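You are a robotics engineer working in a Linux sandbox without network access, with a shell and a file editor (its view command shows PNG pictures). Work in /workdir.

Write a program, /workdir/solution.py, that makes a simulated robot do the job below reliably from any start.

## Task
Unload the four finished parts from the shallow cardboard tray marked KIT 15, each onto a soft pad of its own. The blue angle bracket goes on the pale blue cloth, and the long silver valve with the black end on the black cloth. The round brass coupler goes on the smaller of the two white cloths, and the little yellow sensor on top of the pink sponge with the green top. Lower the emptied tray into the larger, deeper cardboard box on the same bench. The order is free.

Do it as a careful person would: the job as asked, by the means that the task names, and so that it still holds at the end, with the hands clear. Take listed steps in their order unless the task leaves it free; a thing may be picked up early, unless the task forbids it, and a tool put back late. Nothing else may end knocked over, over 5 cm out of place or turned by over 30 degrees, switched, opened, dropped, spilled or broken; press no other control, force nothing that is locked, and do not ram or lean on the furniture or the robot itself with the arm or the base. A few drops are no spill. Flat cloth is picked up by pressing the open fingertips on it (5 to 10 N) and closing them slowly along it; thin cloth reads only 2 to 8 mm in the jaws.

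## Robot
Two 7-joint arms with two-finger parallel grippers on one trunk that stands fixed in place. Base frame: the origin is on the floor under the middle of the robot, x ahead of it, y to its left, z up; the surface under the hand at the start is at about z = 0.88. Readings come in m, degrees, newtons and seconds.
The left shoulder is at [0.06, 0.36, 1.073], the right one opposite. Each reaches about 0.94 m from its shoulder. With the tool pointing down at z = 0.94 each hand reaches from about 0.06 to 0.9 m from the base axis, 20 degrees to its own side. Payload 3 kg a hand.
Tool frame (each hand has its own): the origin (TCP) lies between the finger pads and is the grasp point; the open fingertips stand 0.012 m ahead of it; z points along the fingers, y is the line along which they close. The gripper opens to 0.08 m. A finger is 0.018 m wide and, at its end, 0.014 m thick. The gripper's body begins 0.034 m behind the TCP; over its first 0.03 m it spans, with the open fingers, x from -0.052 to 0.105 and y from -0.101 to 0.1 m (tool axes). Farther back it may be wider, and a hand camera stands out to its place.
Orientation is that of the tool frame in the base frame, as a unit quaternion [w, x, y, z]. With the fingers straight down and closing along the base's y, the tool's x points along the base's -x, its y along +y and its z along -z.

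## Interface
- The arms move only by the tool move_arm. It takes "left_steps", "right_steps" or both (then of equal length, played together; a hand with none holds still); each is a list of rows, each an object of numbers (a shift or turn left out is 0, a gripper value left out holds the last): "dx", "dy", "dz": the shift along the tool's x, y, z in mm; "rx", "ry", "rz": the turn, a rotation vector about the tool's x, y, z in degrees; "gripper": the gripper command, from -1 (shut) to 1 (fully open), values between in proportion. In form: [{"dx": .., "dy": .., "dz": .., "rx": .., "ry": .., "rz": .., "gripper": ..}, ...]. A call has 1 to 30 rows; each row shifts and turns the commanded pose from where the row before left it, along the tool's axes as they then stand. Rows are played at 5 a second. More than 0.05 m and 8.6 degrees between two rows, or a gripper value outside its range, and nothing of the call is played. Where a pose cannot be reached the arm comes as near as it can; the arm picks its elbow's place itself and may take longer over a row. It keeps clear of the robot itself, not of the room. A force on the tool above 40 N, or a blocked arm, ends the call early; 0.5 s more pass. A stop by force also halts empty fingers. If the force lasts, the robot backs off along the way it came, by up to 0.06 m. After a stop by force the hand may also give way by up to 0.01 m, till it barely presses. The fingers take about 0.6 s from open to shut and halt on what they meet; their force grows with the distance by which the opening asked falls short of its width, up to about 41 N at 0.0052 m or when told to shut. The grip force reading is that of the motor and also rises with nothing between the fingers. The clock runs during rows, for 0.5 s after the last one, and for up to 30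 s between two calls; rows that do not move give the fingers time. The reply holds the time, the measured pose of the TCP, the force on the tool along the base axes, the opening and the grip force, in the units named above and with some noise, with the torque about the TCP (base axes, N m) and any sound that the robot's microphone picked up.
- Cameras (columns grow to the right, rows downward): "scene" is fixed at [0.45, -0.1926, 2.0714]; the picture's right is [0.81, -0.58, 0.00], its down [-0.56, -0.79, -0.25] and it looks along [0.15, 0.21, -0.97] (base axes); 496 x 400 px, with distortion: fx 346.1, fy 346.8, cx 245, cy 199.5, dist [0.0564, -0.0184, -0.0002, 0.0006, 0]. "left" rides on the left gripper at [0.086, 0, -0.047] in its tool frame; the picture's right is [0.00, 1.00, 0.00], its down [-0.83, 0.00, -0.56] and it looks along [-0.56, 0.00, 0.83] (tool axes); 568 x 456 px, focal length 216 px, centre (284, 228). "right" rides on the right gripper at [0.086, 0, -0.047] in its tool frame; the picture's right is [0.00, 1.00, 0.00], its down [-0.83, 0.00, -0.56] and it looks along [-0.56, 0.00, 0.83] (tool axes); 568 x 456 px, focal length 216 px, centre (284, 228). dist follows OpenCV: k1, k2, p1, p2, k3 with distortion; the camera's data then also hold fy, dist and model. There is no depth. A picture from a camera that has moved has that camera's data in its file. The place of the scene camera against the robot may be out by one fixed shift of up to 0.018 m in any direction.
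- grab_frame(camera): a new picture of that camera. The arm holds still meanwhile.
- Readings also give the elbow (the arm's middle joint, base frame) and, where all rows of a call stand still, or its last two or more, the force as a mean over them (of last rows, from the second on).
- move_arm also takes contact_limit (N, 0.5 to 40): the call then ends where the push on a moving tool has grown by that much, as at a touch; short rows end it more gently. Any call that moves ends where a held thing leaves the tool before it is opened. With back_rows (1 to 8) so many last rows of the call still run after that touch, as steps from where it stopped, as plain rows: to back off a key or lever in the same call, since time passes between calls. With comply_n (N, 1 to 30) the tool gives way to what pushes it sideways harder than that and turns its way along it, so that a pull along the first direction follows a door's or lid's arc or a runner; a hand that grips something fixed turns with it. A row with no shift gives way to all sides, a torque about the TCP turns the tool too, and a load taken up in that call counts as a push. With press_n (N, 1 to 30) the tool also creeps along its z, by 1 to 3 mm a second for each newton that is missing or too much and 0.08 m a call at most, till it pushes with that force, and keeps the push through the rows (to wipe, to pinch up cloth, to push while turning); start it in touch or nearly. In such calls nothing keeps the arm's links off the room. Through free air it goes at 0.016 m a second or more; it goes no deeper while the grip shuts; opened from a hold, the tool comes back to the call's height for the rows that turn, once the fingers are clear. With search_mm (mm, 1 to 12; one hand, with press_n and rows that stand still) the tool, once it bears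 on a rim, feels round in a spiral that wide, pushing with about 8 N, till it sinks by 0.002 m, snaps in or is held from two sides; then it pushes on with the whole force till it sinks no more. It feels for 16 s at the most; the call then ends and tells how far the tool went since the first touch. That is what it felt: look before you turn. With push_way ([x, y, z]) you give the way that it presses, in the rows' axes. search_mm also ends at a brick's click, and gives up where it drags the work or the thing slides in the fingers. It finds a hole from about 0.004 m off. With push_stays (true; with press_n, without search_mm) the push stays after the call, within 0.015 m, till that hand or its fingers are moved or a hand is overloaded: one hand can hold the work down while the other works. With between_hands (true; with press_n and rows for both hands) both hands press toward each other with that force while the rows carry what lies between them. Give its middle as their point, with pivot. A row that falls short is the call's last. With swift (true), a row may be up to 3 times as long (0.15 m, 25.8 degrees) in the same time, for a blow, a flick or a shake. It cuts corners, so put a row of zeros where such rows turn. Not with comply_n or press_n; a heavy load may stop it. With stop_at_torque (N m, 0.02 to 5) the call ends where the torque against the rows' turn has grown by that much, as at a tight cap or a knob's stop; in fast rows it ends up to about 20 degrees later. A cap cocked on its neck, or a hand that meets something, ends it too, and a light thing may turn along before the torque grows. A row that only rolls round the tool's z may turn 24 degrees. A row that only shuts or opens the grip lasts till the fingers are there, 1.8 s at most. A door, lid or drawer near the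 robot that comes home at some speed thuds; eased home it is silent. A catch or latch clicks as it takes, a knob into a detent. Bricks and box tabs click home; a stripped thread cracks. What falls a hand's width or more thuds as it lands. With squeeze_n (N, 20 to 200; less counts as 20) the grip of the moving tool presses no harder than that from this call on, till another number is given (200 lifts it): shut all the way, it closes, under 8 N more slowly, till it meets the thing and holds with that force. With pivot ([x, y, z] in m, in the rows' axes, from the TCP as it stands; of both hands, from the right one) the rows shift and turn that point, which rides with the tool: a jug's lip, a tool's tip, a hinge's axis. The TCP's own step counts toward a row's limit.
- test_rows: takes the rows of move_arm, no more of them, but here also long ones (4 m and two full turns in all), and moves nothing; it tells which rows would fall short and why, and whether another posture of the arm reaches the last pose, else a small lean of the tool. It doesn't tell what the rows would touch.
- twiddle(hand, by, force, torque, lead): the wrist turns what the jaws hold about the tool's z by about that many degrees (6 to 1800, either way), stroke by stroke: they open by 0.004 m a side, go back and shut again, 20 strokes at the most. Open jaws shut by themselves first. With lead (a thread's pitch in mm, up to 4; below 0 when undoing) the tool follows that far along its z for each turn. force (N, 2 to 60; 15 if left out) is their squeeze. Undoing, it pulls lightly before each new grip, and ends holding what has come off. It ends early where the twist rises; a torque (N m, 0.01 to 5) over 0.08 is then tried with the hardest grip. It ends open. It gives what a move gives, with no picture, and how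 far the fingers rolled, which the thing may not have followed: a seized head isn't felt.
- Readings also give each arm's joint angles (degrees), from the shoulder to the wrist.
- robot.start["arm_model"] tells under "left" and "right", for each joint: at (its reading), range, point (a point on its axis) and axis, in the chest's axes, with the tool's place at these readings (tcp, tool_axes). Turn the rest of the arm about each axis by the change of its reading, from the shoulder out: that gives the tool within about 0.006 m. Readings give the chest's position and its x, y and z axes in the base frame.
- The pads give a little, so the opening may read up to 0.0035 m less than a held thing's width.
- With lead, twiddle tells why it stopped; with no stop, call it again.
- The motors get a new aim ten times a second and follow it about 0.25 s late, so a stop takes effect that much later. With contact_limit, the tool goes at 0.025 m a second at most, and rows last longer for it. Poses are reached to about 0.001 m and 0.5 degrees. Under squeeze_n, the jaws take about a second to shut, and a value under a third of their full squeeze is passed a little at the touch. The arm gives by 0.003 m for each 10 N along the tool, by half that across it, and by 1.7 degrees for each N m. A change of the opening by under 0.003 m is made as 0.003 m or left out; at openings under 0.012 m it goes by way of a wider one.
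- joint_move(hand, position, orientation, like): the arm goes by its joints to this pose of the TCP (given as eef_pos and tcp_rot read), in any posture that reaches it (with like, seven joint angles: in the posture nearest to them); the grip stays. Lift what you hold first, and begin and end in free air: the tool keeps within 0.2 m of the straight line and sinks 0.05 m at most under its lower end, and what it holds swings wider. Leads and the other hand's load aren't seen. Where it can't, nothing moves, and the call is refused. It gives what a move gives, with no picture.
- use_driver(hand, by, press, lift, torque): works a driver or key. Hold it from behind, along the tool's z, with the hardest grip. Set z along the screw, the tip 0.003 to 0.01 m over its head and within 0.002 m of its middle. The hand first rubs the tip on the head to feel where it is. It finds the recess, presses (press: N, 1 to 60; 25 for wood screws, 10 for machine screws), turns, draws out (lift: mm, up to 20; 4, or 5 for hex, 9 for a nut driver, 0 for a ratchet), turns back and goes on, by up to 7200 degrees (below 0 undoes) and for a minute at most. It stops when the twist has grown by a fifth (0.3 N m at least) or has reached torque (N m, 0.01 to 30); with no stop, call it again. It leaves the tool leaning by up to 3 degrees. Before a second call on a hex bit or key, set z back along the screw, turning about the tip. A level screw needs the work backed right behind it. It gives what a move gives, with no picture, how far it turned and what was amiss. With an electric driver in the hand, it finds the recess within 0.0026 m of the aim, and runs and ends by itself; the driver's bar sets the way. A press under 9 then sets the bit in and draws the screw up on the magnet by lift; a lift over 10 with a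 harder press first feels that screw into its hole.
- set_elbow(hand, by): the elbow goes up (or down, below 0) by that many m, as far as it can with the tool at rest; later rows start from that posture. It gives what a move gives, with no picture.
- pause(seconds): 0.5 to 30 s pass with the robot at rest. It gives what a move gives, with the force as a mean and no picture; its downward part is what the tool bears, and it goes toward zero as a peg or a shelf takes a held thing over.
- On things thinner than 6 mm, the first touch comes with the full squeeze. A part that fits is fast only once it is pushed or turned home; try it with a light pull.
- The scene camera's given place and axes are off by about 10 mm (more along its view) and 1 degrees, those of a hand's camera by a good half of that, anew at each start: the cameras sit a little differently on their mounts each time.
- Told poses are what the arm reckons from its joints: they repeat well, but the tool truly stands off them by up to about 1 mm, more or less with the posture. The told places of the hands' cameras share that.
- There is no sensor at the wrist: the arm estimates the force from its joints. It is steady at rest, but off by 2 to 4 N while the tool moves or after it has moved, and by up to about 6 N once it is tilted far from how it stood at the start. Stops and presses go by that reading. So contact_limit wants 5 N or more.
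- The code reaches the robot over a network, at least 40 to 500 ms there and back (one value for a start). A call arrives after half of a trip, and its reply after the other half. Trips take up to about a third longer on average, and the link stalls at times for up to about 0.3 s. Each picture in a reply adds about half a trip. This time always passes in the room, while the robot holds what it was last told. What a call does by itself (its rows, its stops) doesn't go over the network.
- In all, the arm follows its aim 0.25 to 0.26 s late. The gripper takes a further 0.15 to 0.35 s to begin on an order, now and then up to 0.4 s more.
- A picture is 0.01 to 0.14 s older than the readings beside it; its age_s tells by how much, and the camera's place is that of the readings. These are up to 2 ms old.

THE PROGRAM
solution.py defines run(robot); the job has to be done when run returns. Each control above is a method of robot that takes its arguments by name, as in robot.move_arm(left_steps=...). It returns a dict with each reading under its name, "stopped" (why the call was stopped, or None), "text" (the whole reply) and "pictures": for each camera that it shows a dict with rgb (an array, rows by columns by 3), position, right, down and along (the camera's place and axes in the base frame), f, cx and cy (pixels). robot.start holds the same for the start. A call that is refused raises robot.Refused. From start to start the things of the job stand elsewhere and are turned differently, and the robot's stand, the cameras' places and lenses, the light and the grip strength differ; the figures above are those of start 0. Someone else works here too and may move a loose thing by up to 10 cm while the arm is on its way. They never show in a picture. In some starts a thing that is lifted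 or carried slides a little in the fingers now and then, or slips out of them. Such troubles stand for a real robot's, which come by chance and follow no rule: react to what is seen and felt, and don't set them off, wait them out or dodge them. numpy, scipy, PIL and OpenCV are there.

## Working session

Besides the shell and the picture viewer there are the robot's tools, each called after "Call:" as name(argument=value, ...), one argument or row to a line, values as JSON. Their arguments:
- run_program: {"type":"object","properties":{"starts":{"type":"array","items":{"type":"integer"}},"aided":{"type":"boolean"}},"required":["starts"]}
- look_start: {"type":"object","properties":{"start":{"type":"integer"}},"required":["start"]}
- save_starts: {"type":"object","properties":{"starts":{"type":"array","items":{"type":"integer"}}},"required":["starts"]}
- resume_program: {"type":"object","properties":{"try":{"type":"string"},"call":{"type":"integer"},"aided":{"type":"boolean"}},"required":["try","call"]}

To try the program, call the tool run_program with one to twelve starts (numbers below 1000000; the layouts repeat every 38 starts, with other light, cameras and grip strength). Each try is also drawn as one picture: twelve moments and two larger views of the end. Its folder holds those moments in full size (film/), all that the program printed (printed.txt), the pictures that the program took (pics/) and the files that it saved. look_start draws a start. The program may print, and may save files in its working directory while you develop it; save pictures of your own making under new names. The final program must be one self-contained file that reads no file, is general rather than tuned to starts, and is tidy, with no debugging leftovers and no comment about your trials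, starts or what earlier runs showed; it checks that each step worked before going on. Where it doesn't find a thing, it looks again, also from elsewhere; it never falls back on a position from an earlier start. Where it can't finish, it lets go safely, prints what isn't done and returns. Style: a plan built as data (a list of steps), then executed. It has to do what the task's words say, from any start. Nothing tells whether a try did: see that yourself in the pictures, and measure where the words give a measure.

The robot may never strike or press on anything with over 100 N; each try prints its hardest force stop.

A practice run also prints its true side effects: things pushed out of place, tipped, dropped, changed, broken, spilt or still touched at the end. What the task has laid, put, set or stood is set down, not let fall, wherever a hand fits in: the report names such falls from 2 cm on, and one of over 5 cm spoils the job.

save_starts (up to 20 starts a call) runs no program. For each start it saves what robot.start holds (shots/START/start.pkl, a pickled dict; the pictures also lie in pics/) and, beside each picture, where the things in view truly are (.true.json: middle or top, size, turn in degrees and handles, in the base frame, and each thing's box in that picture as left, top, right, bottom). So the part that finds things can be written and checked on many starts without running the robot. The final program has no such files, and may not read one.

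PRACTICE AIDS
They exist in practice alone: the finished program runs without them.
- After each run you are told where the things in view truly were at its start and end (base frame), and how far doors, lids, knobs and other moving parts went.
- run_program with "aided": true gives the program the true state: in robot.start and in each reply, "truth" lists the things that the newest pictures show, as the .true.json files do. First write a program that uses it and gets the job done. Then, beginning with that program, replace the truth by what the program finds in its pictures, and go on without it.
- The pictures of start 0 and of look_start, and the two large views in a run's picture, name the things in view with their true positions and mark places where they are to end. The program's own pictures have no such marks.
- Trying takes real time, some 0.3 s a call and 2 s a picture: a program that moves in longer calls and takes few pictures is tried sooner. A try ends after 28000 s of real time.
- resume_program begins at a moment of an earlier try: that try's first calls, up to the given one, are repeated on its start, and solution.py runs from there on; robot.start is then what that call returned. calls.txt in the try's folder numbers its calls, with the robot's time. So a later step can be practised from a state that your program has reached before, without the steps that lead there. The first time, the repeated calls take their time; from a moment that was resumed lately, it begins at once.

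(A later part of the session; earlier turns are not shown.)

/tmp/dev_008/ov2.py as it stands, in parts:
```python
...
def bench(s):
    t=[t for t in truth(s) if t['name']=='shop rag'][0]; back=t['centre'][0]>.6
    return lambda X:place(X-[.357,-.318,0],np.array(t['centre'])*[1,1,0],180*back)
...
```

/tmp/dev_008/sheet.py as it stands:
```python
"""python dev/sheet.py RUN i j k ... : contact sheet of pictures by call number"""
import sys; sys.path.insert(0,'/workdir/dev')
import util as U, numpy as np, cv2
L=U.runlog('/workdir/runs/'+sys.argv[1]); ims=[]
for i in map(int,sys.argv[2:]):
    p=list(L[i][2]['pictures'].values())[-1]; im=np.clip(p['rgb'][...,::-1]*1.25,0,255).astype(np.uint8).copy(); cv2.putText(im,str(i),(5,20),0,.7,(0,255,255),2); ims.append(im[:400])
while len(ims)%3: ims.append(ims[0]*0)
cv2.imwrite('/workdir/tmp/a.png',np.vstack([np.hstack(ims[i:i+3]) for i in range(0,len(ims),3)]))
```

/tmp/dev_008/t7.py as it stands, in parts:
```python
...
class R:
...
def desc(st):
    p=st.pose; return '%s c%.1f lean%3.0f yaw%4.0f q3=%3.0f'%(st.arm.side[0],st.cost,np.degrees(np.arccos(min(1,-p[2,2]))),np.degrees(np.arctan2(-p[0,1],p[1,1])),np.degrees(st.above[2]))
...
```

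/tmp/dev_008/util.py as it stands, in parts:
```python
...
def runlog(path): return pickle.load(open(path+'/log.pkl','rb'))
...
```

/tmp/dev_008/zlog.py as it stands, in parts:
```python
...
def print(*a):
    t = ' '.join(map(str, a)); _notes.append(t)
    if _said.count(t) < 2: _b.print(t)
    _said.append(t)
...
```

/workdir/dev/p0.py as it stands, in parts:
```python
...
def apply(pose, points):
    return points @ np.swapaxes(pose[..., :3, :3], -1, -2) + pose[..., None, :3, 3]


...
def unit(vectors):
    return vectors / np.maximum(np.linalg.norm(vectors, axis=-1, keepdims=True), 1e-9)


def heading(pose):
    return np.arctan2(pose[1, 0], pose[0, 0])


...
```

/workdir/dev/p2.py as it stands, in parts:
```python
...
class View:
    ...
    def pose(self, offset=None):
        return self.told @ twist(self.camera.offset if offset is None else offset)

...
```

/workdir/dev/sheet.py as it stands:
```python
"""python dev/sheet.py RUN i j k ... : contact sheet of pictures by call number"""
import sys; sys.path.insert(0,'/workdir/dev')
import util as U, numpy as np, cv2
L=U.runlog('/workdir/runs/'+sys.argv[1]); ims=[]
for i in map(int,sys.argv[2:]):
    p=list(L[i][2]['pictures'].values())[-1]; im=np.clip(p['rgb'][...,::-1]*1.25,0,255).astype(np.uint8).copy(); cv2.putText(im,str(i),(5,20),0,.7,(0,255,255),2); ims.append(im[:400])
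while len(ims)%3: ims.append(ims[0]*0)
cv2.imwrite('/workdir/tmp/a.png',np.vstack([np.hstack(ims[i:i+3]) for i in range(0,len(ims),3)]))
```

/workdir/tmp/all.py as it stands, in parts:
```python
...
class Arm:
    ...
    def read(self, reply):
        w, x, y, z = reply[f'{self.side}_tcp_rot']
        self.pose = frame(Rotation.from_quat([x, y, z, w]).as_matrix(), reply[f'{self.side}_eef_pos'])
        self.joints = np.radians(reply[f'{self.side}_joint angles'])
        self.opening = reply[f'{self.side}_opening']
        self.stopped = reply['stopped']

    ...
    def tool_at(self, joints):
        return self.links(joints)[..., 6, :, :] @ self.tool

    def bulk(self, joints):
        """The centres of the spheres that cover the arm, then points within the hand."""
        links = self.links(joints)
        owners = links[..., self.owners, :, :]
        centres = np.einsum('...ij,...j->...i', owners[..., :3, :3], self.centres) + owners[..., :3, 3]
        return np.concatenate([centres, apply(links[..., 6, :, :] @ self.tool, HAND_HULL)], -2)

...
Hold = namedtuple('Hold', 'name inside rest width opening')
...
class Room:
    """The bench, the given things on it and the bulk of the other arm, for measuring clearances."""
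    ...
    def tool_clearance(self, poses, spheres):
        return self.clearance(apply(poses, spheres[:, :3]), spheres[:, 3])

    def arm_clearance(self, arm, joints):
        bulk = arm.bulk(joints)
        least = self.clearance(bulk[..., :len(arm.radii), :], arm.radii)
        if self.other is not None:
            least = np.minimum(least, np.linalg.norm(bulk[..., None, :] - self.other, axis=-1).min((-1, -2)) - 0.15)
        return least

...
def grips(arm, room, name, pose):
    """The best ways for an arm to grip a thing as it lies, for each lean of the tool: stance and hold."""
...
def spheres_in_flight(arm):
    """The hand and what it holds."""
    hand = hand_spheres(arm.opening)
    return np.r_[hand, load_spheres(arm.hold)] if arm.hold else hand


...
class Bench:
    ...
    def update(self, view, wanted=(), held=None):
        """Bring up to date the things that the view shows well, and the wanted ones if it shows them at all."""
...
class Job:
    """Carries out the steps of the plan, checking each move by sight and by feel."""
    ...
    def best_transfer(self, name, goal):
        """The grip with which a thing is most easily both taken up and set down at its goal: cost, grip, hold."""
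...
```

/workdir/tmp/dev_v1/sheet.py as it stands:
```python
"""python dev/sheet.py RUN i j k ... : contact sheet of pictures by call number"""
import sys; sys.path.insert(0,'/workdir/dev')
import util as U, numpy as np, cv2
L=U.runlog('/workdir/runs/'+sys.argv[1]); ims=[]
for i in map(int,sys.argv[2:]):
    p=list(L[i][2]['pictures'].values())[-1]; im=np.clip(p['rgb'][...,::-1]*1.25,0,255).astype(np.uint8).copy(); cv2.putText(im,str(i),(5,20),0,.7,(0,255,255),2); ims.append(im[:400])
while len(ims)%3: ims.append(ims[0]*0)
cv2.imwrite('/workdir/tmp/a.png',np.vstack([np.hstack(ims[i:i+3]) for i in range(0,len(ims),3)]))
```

```bash
cd /workdir; cat > dev/state.py <<'E'
"""job_at(run, call): the Job as it was just before that call"""
import sys; sys.path.insert(0,'/workdir/dev')
from t7 import *
def job_at(run,call):
    L=U.runlog('/workdir/runs/'+run); r=R(); r.start=L[0][2]; job=Job(r); s=L[call][2]['snap'] if call<len(L) else L[0][2]['end']
    last=[x for _,_,x in L[:call] if 'left_eef_pos' in x][-1]
    job.bench.things=dict(s['things']); job.bench.doubtful=set(s['doubtful'])
    for a,h,(o,g) in zip(job.arms,s['holds'],s['cams']):
        a.read(last); a.hold=h and Hold(*h); a.camera.offset,a.camera.grey=o,g
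    job.L=L; return job
E
cat > /tmp/s.py <<'E'
import sys; sys.path.insert(0,'/workdir/dev')
from state import *
job=job_at('008_start3',88); l,r=job.arms
print({n:p[:2,3] for n,p in job.bench.things.items()})
c,g,h=job.best_transfer('tray','box'); print(c,desc(g),g.pose[:3,3],np.degrees(g.above),np.degrees(r.joints))
room=Room(job.bench.things,l.bulk(l.joints)); q=np.linspace(r.joints,g.above,12)
print(room.arm_clearance(r,q),room.tool_clearance(r.tool_at(q),spheres_in_flight(r)))
print(Room(job.bench.things).arm_clearance(r,q)); print(r.tool_at(q)[:,:3,3].T)
print(apply(job.bench.things['mixer'],np.array([[.34,1.13,0]])))
job=job_at('008_start1',56); l,r=job.arms
for k in (54,55,56):
    s=job.L[k][2]['snap']; print(k,s['things']['small white cloth'][:2,3],heading(s['things']['small white cloth']),s['holds'][0][1][:3])
E
OMP_NUM_THREADS=1 timeout 300 python /tmp/s.py; python dev/tr.py 008_start1 44 62; python dev/tr.py 008_start27 56 100
```

```text
{'mixer': array([0.556, 0.702]), 'box': array([ 0.427, -0.246]), 'tray': array([0.501, 0.206]), 'blue cloth': array([0.802, 0.26 ]), 'black cloth': array([ 0.801, -0.011]), 'large white cloth': array([ 0.798, -0.28 ]), 'small white cloth': array([0.844, 0.517]), 'sponge': array([0.311, 0.67 ]), 'bracket': array([0.8  , 0.259]), 'valve': array([ 0.801, -0.01 ]), 'coupler': array([0.845, 0.517]), 'sensor': array([0.31 , 0.672])}
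0.8910500525047302 r c0.3 lean  0 yaw  90 q3=  0 [0.413 0.206 0.919] [ 58.076  22.276   0.     92.804   0.001  64.922 -31.853] [-51.5 -36.8  29.3 128.   17.   85.3 -28.8]
[ 0.051  0.04   0.032  0.031  0.037  0.021 -0.011 -0.027 -0.012  0.022  0.061  0.068] [0.085 0.114 0.145 0.18  0.218 0.207 0.196 0.177 0.167 0.164 0.136 0.109]
[ 0.051  0.04   0.032  0.031  0.037  0.021 -0.011 -0.027 -0.012  0.022  0.061  0.068]
[[ 0.439  0.469  0.496  0.52   0.539  0.552  0.556  0.552  0.535  0.507  0.466  0.413]
 [-0.441 -0.404 -0.362 -0.314 -0.261 -0.201 -0.137 -0.068  0.002  0.073  0.142  0.206]
 [ 1.209  1.215  1.216  1.213  1.205  1.192  1.176  1.155  1.13   1.102  1.072  1.039]]
[[ 0.216 -0.428  0.88 ]]
54 [0.946 0.42 ] 0.05723765184753963 [[ 0.435  0.752 -0.496  0.013]
 [ 0.866 -0.501  0.001 -0.001]
 [-0.247 -0.429 -0.869  0.021]]
55 [0.946 0.42 ] 0.05723765184753963 [[ 0.435  0.752 -0.496  0.013]
 [ 0.866 -0.501  0.001 -0.001]
 [-0.247 -0.429 -0.869  0.021]]
56 [0.943 0.419] 0.06886258572794822 [[ 0.407  0.702 -0.584  0.014]
 [ 0.866 -0.501  0.001 -0.001]
 [-0.292 -0.506 -0.812  0.018]]
44 pic r "
45 j r 98 0.520 -0.499 1.210 o43.7 take_hold/park 
46 j l 101 0.503 0.233 1.088 o73.9 take_hold 
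47 j l 103 0.562 0.099 0.968 o73.9 " 
48 m l 104 0.562 0.099 0.968 o46.8 take_hold/set_fingers 
49 pic l take_hold
50 m l 106 0.562 0.099 0.958 o46.8 " 
51 m l 108 0.563 0.098 0.908 o46.8 " 
52 m l 110 0.563 0.098 0.908 o24.0 take_hold/set_fingers 
53 m l 112 0.562 0.098 0.968 o24.0  
54 j l 116 0.935 0.412 0.966 o24.0 try_landing 
55 pic l "
      -> coupler(0.932,0.410)e0
      !! the coupler cannot be set down as it is held
56 j l 127 0.796 0.333 1.158 o24.0 inspect/look_at 
57 pic l "
      -> coupler(0.784,0.326 tilted)e8
58 j l 130 0.756 0.162 1.128 o24.0 " 
59 pic l "
      -> coupler(0.742,0.161 tilted)e9
      !! the coupler cannot be set down as it is held
      !! done: bracket to the blue cloth
      !! done: valve to the black cloth
      !! NOT done: coupler to the small white cloth
      !! NOT done: sensor to the sponge
      !! NOT done: tray to the box
      -> coupler(0.845,0.419)e1
56 pic l try_landing
57 m l 105 0.844 0.419 0.953 o24.0 try_landing/lower 
58 m l 107 0.844 0.419 0.917 o24.0 " 
59 m l 109 0.844 0.419 0.905 o24.0 " the force on the tool cha
60 p r 110 0.440 -0.500 1.210 o43.6 try_landing/lower/check_hold 
61 m l 111 0.844 0.419 0.905 o47.2 release/set_fingers 
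62 m l 113 0.844 0.418 0.965 o47.2 release 
63 pic l 
64 j l 118 0.461 0.133 0.962 o47.2 take_hold 
65 m l 119 0.461 0.133 0.962 o40.0 take_hold/set_fingers 
66 pic l take_hold
      -> sensor(0.553,0.152)e1
      !! the sensor lies differently now
67 j l 125 0.500 0.190 1.039 o40.0 pull_tray/take_hold 
68 m l 126 0.500 0.189 1.039 o18.0 pull_tray/take_hold/set_fingers 
69 pic l pull_tray/take_hold
70 m l 128 0.500 0.191 0.969 o18.0 " 
71 m l 130 0.500 0.190 0.919 o18.0 " 
72 m l 132 0.500 0.190 0.919 o3.6 pull_tray/take_hold/set_fingers 
73 m l 135 0.517 0.133 0.919 o3.6 pull_tray 
74 m l 136 0.518 0.133 0.919 o17.6 pull_tray/release/set_fingers 
75 m l 138 0.517 0.133 1.039 o17.6 pull_tray/release 
76 j l 140 0.563 0.016 1.174 o17.6 pull_tray/find/look_at 
77 m l 142 0.563 0.016 1.175 o79.6 pull_tray/find/look_at/set_fingers 
78 pic l pull_tray/find/look_at
      -> doubt=sensor
      !! the sensor cannot be gripped as it lies
79 j l 148 0.630 0.096 1.079 o79.6 find/look_at 
80 pic l "
      !! the sensor cannot be gripped as it lies
81 j l 154 0.629 0.097 1.079 o79.6 " 
82 pic l "
      !! the sensor cannot be gripped as it lies
83 j l 159 0.628 0.096 1.078 o79.6 " 
84 pic l "
      -> doubt=
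85 j l 162 0.676 -0.039 1.127 o79.6 inspect/look_at 
86 pic l "
87 j l 166 0.757 0.137 1.127 o79.6 " 
88 pic l "
      -> doubt=sensor
      !! the sensor cannot be gripped as it lies
89 j l 174 0.519 0.067 1.078 o79.6 find/look_at 
90 pic l "
      !! the sensor cannot be gripped as it lies
91 j l 179 0.519 0.067 1.079 o79.6 " 
92 pic l "
      !! the sensor cannot be gripped as it lies
93 j l 185 0.519 0.067 1.079 o79.6 " 
94 pic l "
      !! the sensor cannot be gripped as it lies
95 j l 191 0.519 0.067 1.079 o79.6 " 
96 pic l "
      !! the sensor cannot be gripped as it lies
97 j l 196 0.519 0.067 1.079 o79.6 " 
98 pic l "
      !! the sensor cannot be gripped as it lies
99 j l 202 0.519 0.067 1.079 o79.6 " 
100 pic l "
```

```bash
cd /workdir; python dev/sheet.py 008_start27 66 69 80; cat > /tmp/s.py <<'E'
import sys; sys.path.insert(0,'/workdir/dev')
from state import *
L=U.runlog('/workdir/runs/008_start1')
for k in (49,55,57,59): print(k,[t for t in L[k][2]['truth'] if t['name']=='air coupler'])
job=job_at('008_start27',67); T=job.bench.things; d=np.linalg.inv(T['tray'])@T['sensor']; print(d[:3,3],np.degrees(heading(d)))
for a in job.arms: print([desc(g) for g,h in grips(a,job.room(a),'sensor',T['sensor'])])
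print(T['sponge'][:2,3],np.degrees(heading(T['sponge'])),T['mixer'][:2,3])
E
OMP_NUM_THREADS=1 timeout 300 python /tmp/s.py; grep -h -i "moved\|pushed" runs/008_*/printed.txt | head
```

```text
49 [{'name': 'air coupler', 'centre': [0.562, 0.099, 0.903], 'size': [0.027, 0.024, 0.038], 'yaw': -90.0, 'tilt': 0, 'foot_top_z': [0.884, 0.922]}]
55 [{'name': 'air coupler', 'centre': [0.932, 0.41, 0.961], 'size': [0.027, 0.024, 0.038], 'yaw': 29.0, 'tilt': 1, 'foot_top_z': [0.942, 0.981]}]
57 [{'name': 'air coupler', 'centre': [0.79, 0.331, 1.156], 'size': [0.027, 0.024, 0.038], 'yaw': 25.0, 'tilt': 29, 'foot_top_z': [1.132, 1.179]}]
59 [{'name': 'air coupler', 'centre': [0.751, 0.162, 1.125], 'size': [0.027, 0.024, 0.038], 'yaw': -5.0, 'tilt': 29, 'foot_top_z': [1.101, 1.148]}]
[ 0.08  -0.053  0.004] -179.1252320897235
[]
[]
[0.346 0.486] 167.22645826295943 [0.555 0.602]
the right arm refused a move: it found no way there; nothing moved
```

View /workdir/tmp/a.png

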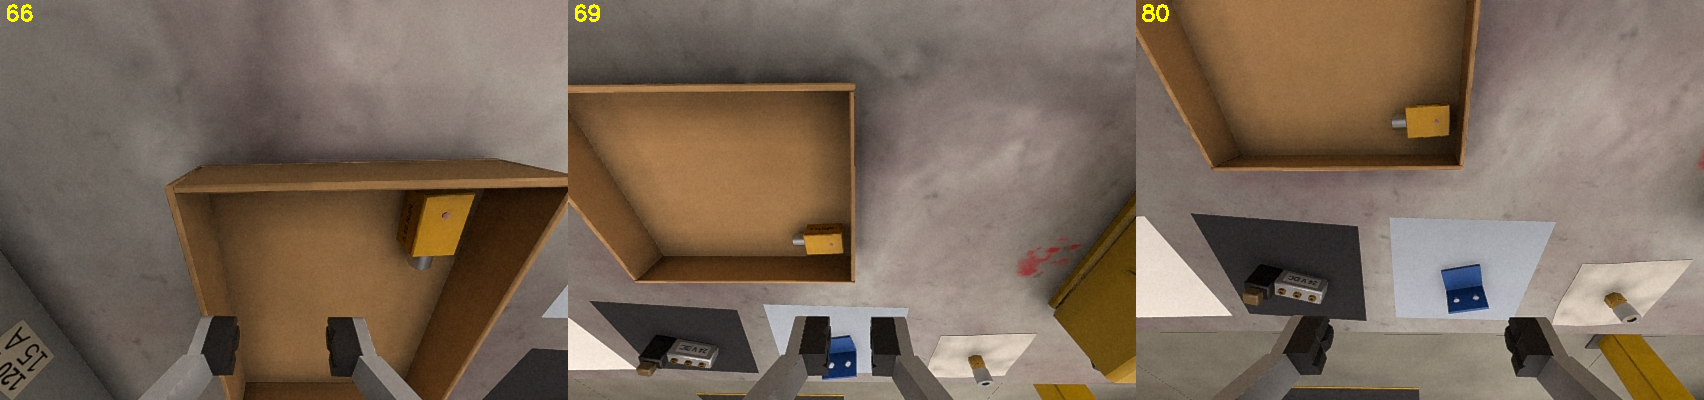

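```bash
cd /workdir; sed -n 62,68p runs/008_start27/calls.txt | cut -c1-160; grep -l refused runs/008*/printed.txt; python - <<'E'
import sys; sys.path.insert(0,'/workdir/dev')
import util as U
L=U.runlog('/workdir/runs/008_start27'); print(L[65][2]['left_tcp_rot'],L[65][2]['left_eef_pos']); print([t for t in L[66][2]['truth'] if t['name'] in U.NAMES]); print([t for t in L[2][2]['truth'] if t['name'] in('solenoid valve','angle bracket','proximity sensor')])
E
cat > solution.py <<'E'
import numpy as np
from scipy.spatial.transform import Rotation
def run(robot):
    S = dict(robot.start)
    def pose():
        w, x, y, z = S['left_tcp_rot']; return Rotation.from_quat([x, y, z, w]).as_matrix(), np.array(S['left_eef_pos'])
    def go(p, R=None, n=8, g=None, **o):
        R0, p0 = pose(); R = R0 if R is None else R
        spin = Rotation.from_matrix(R0.T @ R).as_rotvec() / n
        rows = [dict(zip(('dx', 'dy', 'dz', 'rx', 'ry', 'rz'), np.r_[1000 * ((np.array(p) - p0) / n) @ R0 @ Rotation.from_rotvec(k * spin).as_matrix(), np.degrees(spin)].tolist())) for k in range(n)]
        if g is not None: rows[0]['gripper'] = g
        S.update(robot.move_arm(left_steps=rows, **o)); print(S['left_eef_pos'], S['left_wrist_force'], S['stopped'])
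    def see():
        T = {t['name']: t for t in robot.grab_frame(camera='left')['truth']}
        for n in ('proximity sensor', 'kit box'): print(n, T[n]['centre'], T[n]['yaw'], T[n]['tilt'])
        return T
    go(pose()[1] + (0, 0, 0.04), g=-1)
    T = see(); s, k = T['proximity sensor'], T['kit box']
    a = np.radians(s['yaw']); ax = np.array([np.cos(a), np.sin(a), 0]); c = np.array(s['centre']) - 0.007 * ax
    y = ax * np.sign(ax @ pose()[0][:, 1] + 1e-9); R = np.c_[np.cross(y, (0, 0, -1)), y, (0, 0, -1)]
    top = s['foot_top_z'][1] + 0.012
    go((c[0], c[1], top + 0.05), R, 14)
    go((c[0], c[1], top + 0.008), R, 5)
    go((c[0], c[1], top - 0.006), R, 8, contact_limit=5)
    see()
    d = np.array(k['centre']) - c; d[2] = 0; d *= 0.035 / np.linalg.norm(d)
    go(pose()[1] + d, R, 10)
    see()
    go(pose()[1] + d, R, 10, press_n=4)
    see()
    go(pose()[1] + (0, 0, 0.06), R, 5)
    see()
E
```

```text
62 112.8 s move_arm
63 112.9 s grab_frame
64 118.0 s joint_move
65 119.0 s move_arm
66 119.1 s grab_frame
67 124.9 s joint_move
68 126.1 s move_arm
runs/008_start2/printed.txt
[-0.038, 0.712, 0.7, 0.037] [0.4613, 0.1331, 0.9621]
[{'name': 'angle bracket', 'centre': [0.798, 0.16, 0.903], 'size': [0.06, 0.05, 0.045], 'yaw': -77.0, 'tilt': 0, 'foot_top_z': [0.88, 0.925]}, {'name': 'solenoid valve', 'centre': [0.801, -0.11, 0.9], 'size': [0.104, 0.03, 0.04], 'yaw': -110.0, 'tilt': 0, 'foot_top_z': [0.88, 0.92]}, {'name': 'air coupler', 'centre': [0.843, 0.417, 0.9], 'size': [0.027, 0.024, 0.038], 'yaw': -165.0, 'tilt': 0, 'foot_top_z': [0.881, 0.919]}, {'name': 'shop rag', 'centre': [0.843, 0.418, 0.881], 'corners': [[0.924, 0.343, 0.881], [0.915, 0.5, 0.881], [0.758, 0.494, 0.881], [0.767, 0.337, 0.881]], 'top_z': 0.881, 'own_corners': [[0.758, 0.494, 0.881],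 [0.767, 0.337, 0.881], [0.924, 0.343, 0.881], [0.915, 0.5, 0.881]], 'lies_open': 1.0}, {'name': 'proximity sensor', 'centre': [0.552, 0.152, 0.895], 'size': [0.054, 0.026, 0.022], 'yaw': -87.0, 'tilt': 0, 'foot_top_z': [0.884, 0.906]}, {'name': 'scouring sponge', 'centre': [0.346, 0.486, 0.896], 'corners': [[0.396, 0.506, 0.897], [0.309, 0.525, 0.909], [0.296, 0.466, 0.883], [0.383, 0.447, 0.883]], 'top_z': 0.912}, {'name': 'kit box', 'centre': [0.5, 0.072, 0.902], 'size': [0.24, 0.18, 0.045], 'yaw': -90.0, 'tilt': 0, 'foot_top_z': [0.88, 0.925]}, {'name': 'shipping box', 'centre': [0.421, -0.379, 0.925], 'size': [0.3, 0.24, 0.09], 'yaw': -76.0, 'tilt': 0, 'foot_top_z': [0.88, 0.97]}]
[{'name': 'angle bracket', 'centre': [0.537, 0.131, 0.906], 'size': [0.06, 0.05, 0.045], 'yaw': -90.0, 'tilt': 0, 'foot_top_z': [0.884, 0.929]}, {'name': 'solenoid valve', 'centre': [0.459, 0.016, 0.904], 'size': [0.104, 0.03, 0.04], 'yaw': -90.0, 'tilt': 0, 'foot_top_z': [0.884, 0.924]}, {'name': 'proximity sensor', 'centre': [0.462, 0.126, 0.895], 'size': [0.054, 0.026, 0.022], 'yaw': -90.0, 'tilt': 0, 'foot_top_z': [0.884, 0.906]}]
```

Call:
resume_program(
  try="008_start27",
  call=65,
  aided=true,
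)

```text
start 27: the program ran to its end; ended at 136 s after 12 calls; force stops 0; side effects: none; picture: runs/009_start27/film.png
truly, at the start (base frame, m): angle bracket middle [0.537, 0.131, 0.906], turned -90.0 degrees; test square middle [0.8, 0.16, 0.88], its own corners [[0.907, 0.046, 0.88], [0.913, 0.266, 0.88], [0.693, 0.273, 0.88], [0.687, 0.053, 0.88]], 100% lying open; solenoid valve middle [0.459, 0.016, 0.904], turned -90.0 degrees; test square middle [0.8, -0.11, 0.88], its own corners [[0.899, -0.23, 0.88], [0.92, -0.011, 0.88], [0.7, 0.009, 0.88], [0.68, -0.21, 0.88]], 100% lying open; air coupler middle [0.534, 0.021, 0.903], turned -90.0 degrees; shop rag middle [0.843, 0.418, 0.881], its own corners [[0.758, 0.494, 0.881], [0.767, 0.337, 0.881], [0.924, 0.343, 0.881], [0.915, 0.5, 0.881]], 100% lying open; proximity sensor middle [0.462, 0.126, 0.895], turned -90.0 degrees; scouring sponge middle [0.346, 0.486, 0.896]; kit box middle [0.5, 0.072, 0.902], turned -90.0 degrees; shipping box middle [0.421, -0.379, 0.925], turned -76.0 degrees; mixer hood middle [0.59, 0.6, 1.083], turned to -0.0 degrees (shut 0.0, open 80.0); mixer turntable middle [0.56, 0.6, 0.992], turned to 0.0 degrees (shut 0.0, open 360.0); ink mixer speed dial middle [0.704, 0.515, 0.936], turned to -0.0 degrees (shut 0.0, open 60.0)
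truly, at the end (base frame, m): angle bracket middle [0.798, 0.16, 0.903], turned -77.0 degrees; test square middle [0.8, 0.16, 0.88], its own corners [[0.907, 0.046, 0.88], [0.913, 0.266, 0.88], [0.693, 0.273, 0.88], [0.687, 0.053, 0.88]], 100% lying open; solenoid valve middle [0.801, -0.11, 0.9], turned -110.0 degrees; test square middle [0.8, -0.11, 0.88], its own corners [[0.899, -0.23, 0.88], [0.92, -0.011, 0.88], [0.701, 0.009, 0.88], [0.68, -0.21, 0.88]], 100% lying open; air coupler middle [0.843, 0.417, 0.9], turned -165.0 degrees; shop rag middle [0.843, 0.418, 0.881], its own corners [[0.758, 0.494, 0.881], [0.767, 0.337, 0.881], [0.924, 0.343, 0.881], [0.915, 0.5, 0.881]], 100% lying open; proximity sensor middle [0.531, 0.118, 0.895], turned -87.0 degrees; scouring sponge middle [0.346, 0.486, 0.896]; kit box middle [0.5, 0.072, 0.902], turned -90.0 degrees; shipping box middle [0.421, -0.379, 0.925], turned -76.0 degrees; ink tub middle [0.355, -0.4, 1.636], turned 74.0 degrees
truly, parts that move: mixer hood turns from 0 (shut) to 80 (open) degrees: -0 at the start, -0 to -0 on the way, -0 at the end; mixer turntable turns from 0 (shut) to 360 (open) degrees: 0 at the start, 0 to 0 on the way, 0 at the end; ink mixer speed dial turns from 0 (shut) to 60 (open) degrees: -0 at the start, -0 to -0 on the way, -0 at the end
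[0.4613, 0.1327, 1.0027] [1.4, 0.2, -0.9] None
proximity sensor [0.552, 0.152, 0.895] -87.0 0
kit box [0.5, 0.072, 0.902] -90.0 0
[0.5517, 0.1587, 0.9678] [-0.5, 0.2, 0.1] None
[0.5518, 0.1589, 0.9257] [-1.5, 0.0, 1.1] None
[0.5528, 0.1592, 0.9182] [-0.2, 0.2, 2.4] stopped in row 7 (left hand): the force on the tool changed by as much as was asked; the commanded pose now lies on the row's line, as far along as the tool got
proximity sensor [0.552, 0.152, 0.895] -87.0 0
kit box [0.5, 0.072, 0.902] -90.0 0
[0.5346, 0.1288, 0.9185] [1.3, 3.0, 2.0] None
proximity sensor [0.548, 0.148, 0.895] -87.0 0
kit box [0.5, 0.072, 0.902] -90.0 0
[0.5177, 0.0992, 0.9182] [0.8, 3.2, 3.6] None
proximity sensor [0.531, 0.118, 0.895] -87.0 0
kit box [0.5, 0.072, 0.902] -90.0 0
[0.5174, 0.0999, 0.9774] [1.0, 2.0, -0.6] None
proximity sensor [0.531, 0.118, 0.895] -87.0 0
kit box [0.5, 0.072, 0.902] -90.0 0
```

```bash
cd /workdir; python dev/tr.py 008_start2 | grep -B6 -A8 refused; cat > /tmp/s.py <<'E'
import sys; sys.path.insert(0,'/workdir/dev')
from state import *
for run in ('007_start0','008_start1','008_start2','008_start3','008_start8','008_start22','008_start27'):
    L=U.runlog('/workdir/runs/'+run); r=R(); r.start=L[0][2]; job=Job(r); t=0; out=[]
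    for i,(n,k,x) in enumerate(L[1:],1):
        if 'left_eef_pos' not in x: continue
        if n=='joint_move':
            a=job.arms[k['hand']=='right']; P=a.tool_at(np.linspace(a.joints,np.radians(k['like']),30))[:,:3,3]; d=unit(P[-1]-P[0]); off=P-P[0]; off=np.linalg.norm(off-(off@d)[:,None]*d,axis=1).max()
            out.append((off,min(P[0,2],P[-1,2])-P[:,2].min(),np.degrees(abs(a.joints-np.radians(k['like'])).max()),abs(np.array(x[a.side+'_joint angles'])-k['like']).max()))
        for a in job.arms: a.read(x)
    print(run,np.array(out).max(0))
E
OMP_NUM_THREADS=1 timeout 300 python /tmp/s.py; grep -n -i "refus" runs/008_start2/calls.txt
```

```text
007_start0 [  0.236   0.003 148.384  17.183]
008_start1 [  0.108   0.001 198.267   7.5  ]
008_start2 [  0.143   0.    243.613  94.439]
008_start3 [  0.08    0.    237.633   4.9  ]
008_start8 [  0.134   0.    175.921  54.675]
008_start22 [  0.123   0.066 175.114   2.3  ]
008_start27 [  0.132   0.009 135.891   8.9  ]
```

```bash
cd /workdir; cat runs/008_start2/printed.txt | grep -B4 -A5 refused | cut -c1-220; cat > /tmp/s.py <<'E'
import sys; sys.path.insert(0,'/workdir/dev')
from state import *
for run in ('007_start0','008_start1','008_start2','008_start3','008_start8','008_start22','008_start27'):
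    L=U.runlog('/workdir/runs/'+run); r=R(); r.start=L[0][2]; job=Job(r); t=0; out=[]
    for i,(n,k,x) in enumerate(L[1:],1):
        if 'left_eef_pos' not in x: continue
        if n=='joint_move':
            a=job.arms[k['hand']=='right']; got=np.array(x[a.side+'_joint angles'])
            if abs(got-k['like']).max()>6: print(run,i,a.side,'%.1fs'%(x['time_s']-t),'\n from',np.degrees(a.joints).round(),'\n like',np.round(k['like']),'\n got ',got.round(),x['text'][:0])
        for a in job.arms: a.read(x)
        t=x['time_s']
print(np.degrees(job.arms[0].low),np.degrees(job.arms[0].high),np.degrees(job.arms[1].low),np.degrees(job.arms[1].high))
E
OMP_NUM_THREADS=1 timeout 300 python /tmp/s.py
```

```text
  #64 move_arm right t=120.6 [0.7895, -0.1196, 0.9013] open 0.04 F [0.1, -0.7, 0.1] {'contact_limit': 9} 
  #65 move_arm right t=121.9 [0.7896, -0.1196, 0.9016] open 0.0259 F [0.3, -0.9, 0.1] {'squeeze_n': 200} 
  #66 move_arm right t=123.4 [0.7892, -0.1198, 0.9618] open 0.0259 F [-0.6, -1.5, -0.9]  
  #67 joint_move right t=127.8 [0.8084, -0.1753, 0.9738] open 0.0259 F [0.4, -0.7, -1.7]  
the right arm refused a move: it found no way there; nothing moved
  #68 joint_move right t=130.3 [0.8115, -0.248, 0.9572] open 0.0259 F [-0.4, -0.6, -2.6]  
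  #69 pic right
  #70 move_arm right t=131.8 [0.8106, -0.2479, 0.9463] open 0.0259 F [-0.4, -0.9, -3.4]  
  #71 move_arm right t=133.9 [0.8111, -0.2478, 0.9109] open 0.0259 F [-0.3, -1.5, -3.8] {'contact_limit': 9} 
  #72 move_arm right t=136.5 [0.8117, -0.2476, 0.8974] open 0.0259 F [-1.5, -0.1, -3.2] {'contact_limit': 6} stopped in row 9 (right hand): the force on the tool changed by as much as was asked; the 
007_start0 34 left 3.0s 
 from [ 22.  40.   1.  74.  -1.  66. -66.] 
 like [ 24. -22.   0. 158.  -0.  45. -71.] 
 got  [ 24. -16.  -0. 149.  -0.  47. -70.] 
007_start0 182 right 2.5s 
 from [ 16.  50.   1.  62.   3.  53. -15.] 
 like [ 21.  55.   0.  52. -15.  62.  56.] 
 got  [ 20.  52.  -0.  59. -12.  56.  39.] 
008_start1 47 left 1.7s 
 from [  8. -21.   1. 142.  34.  51. -72.] 
 like [ 25.   6.   0. 132.  49.  30. -90.] 
 got  [ 18.   6.   8. 132.  48.  30. -89.] 
008_start2 68 right 2.5s 
 from [ 10.  40.   2.  78.  11.  52. -47.] 
 like [   7.   54.    0.   52.    4.   56. -192.] 
 got  [ 12.  42.   0.  75. -21.  58. -98.] 
008_start8 91 right 1.9s 
 from [ 37.  36.   2.  70.  -1.  73. -51.] 
 like [ 21. -11.   0. 124.  -5.  69.  36.] 
 got  [ 30.  20.   3.  90.  -2.  72. -19.] 
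008_start27 27 right 2.6s 
 from [-22. -28.   1. 126.   0.  82. -21.] 
 like [ 43.   6.   0. 128.   7.  42. -54.] 
 got  [ 34.   6.   9. 128.   5.  42. -53.] 
008_start27 76 left 2.0s 
 from [ 24.  -4.   3. 129.   0.  56.  26.] 
 like [34.  9.  0. 92. -0. 79. 34.] 
 got  [28.  9.  7. 92. -1. 79. 35.] 
[-164.  -99. -164.    6. -164.  -33. -209.] [164.  99. 164. 174. 164. 179. 119.] [-164.  -99. -164.    6. -164.  -33. -209.] [164.  99. 164. 174. 164. 179. 119.]
```

```bash
cd /workdir; grep -A24 refused runs/008_start2/printed.txt | cut -c1-120 | grep -v "move_arm"; grep -A3 "#91 " runs/008_start8/printed.txt | cut -c1-260;  python dev/tr.py 008_start8 86 100; python dev/tr.py 008_start2 60 70
```

```text
the right arm refused a move: it found no way there; nothing moved
  #68 joint_move right t=130.3 [0.8115, -0.248, 0.9572] open 0.0259 F [-0.4, -0.6, -2.6]  
  #69 pic right
  #73 pause right t=137.9 [0.8118, -0.2476, 0.8974] open 0.0259 F [-1.5, -0.2, -3.2] {'seconds': 0.7} 
  #77 pic right
  #82 joint_move right t=153.7 [0.8953, -0.2561, 0.9899] open 0.0259 F [-1.3, 0.9, -3.5]  
  #83 pic right
  #87 pause right t=161.3 [0.8964, -0.2539, 0.9291] open 0.0259 F [-0.3, 1.1, 0.0] {'seconds': 0.7} 
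  #90 pic right
  #91 joint_move right t=168.5 [0.784, -0.2058, 1.0859] open 0.0479 F [0.9, -0.2, -2.6]  
  #91 joint_move right t=167.2 [0.6209, -0.0181, 1.0849] open 0.0 F [0.9, -0.1, -1.4]  stopped (right hand): the held thing left the tool; the commanded pose is now the measured
  #92 pause right t=168.5 [0.6211, -0.0156, 1.0862] open 0.0 F [0.1, 1.1, 0.5] {'seconds': 0.7} 
  #93 move_arm right t=169.5 [0.6211, -0.0156, 1.0862] open 0.0179 F [-0.1, 1.0, 0.5]  
  #94 move_arm right t=170.3 [0.6211, -0.0155, 1.0862] open 0.0179 F [0.1, 1.0, 0.5]  
86 pic r take_hold
87 m r 159 0.638 0.094 0.969 o17.6 " 
88 m r 162 0.638 0.095 0.918 o17.6 " 
89 m r 163 0.638 0.095 0.918 o3.9 take_hold/set_fingers 
90 m r 165 0.637 0.094 1.039 o3.9  
91 j r 167 0.621 -0.018 1.085 o0.0 try_landing the held thing left the t
92 p r 168 0.621 -0.016 1.086 o0.0 check_hold 
93 m r 170 0.621 -0.016 1.086 o17.9 check_hold/release/set_fingers 
94 m r 170 0.621 -0.015 1.086 o17.9 check_hold/release 
      !! the tray slipped out of the fingers
95 j r 172 0.573 0.077 1.175 o17.9 find/look_at 
96 m r 174 0.574 0.077 1.175 o80.1 find/look_at/set_fingers 
97 pic r find/look_at
      -> doubt=
98 j r 182 0.482 0.091 1.039 o80.1 take_hold 
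99 m r 183 0.482 0.091 1.039 o17.9 take_hold/set_fingers 
100 pic r take_hold
60 j r 115 0.791 -0.117 0.962 o47.2 take_hold 
61 m r 116 0.790 -0.117 0.962 o40.0 take_hold/set_fingers 
62 pic r take_hold
63 m r 118 0.790 -0.120 0.952 o40.0 " 
64 m r 121 0.789 -0.120 0.901 o40.0 " 
65 m r 122 0.790 -0.120 0.902 o25.9 take_hold/set_fingers 
66 m r 123 0.789 -0.120 0.962 o25.9  
67 j r 128 0.808 -0.175 0.974 o25.9 try_landing 
68 j r 130 0.811 -0.248 0.957 o25.9 " 
      !! the right arm did not arrive: None
69 pic r let_go/try_landing
      -> sensor(0.814,-0.253)e1
70 m r 132 0.811 -0.248 0.946 o25.9 let_go/try_landing/lower 
```

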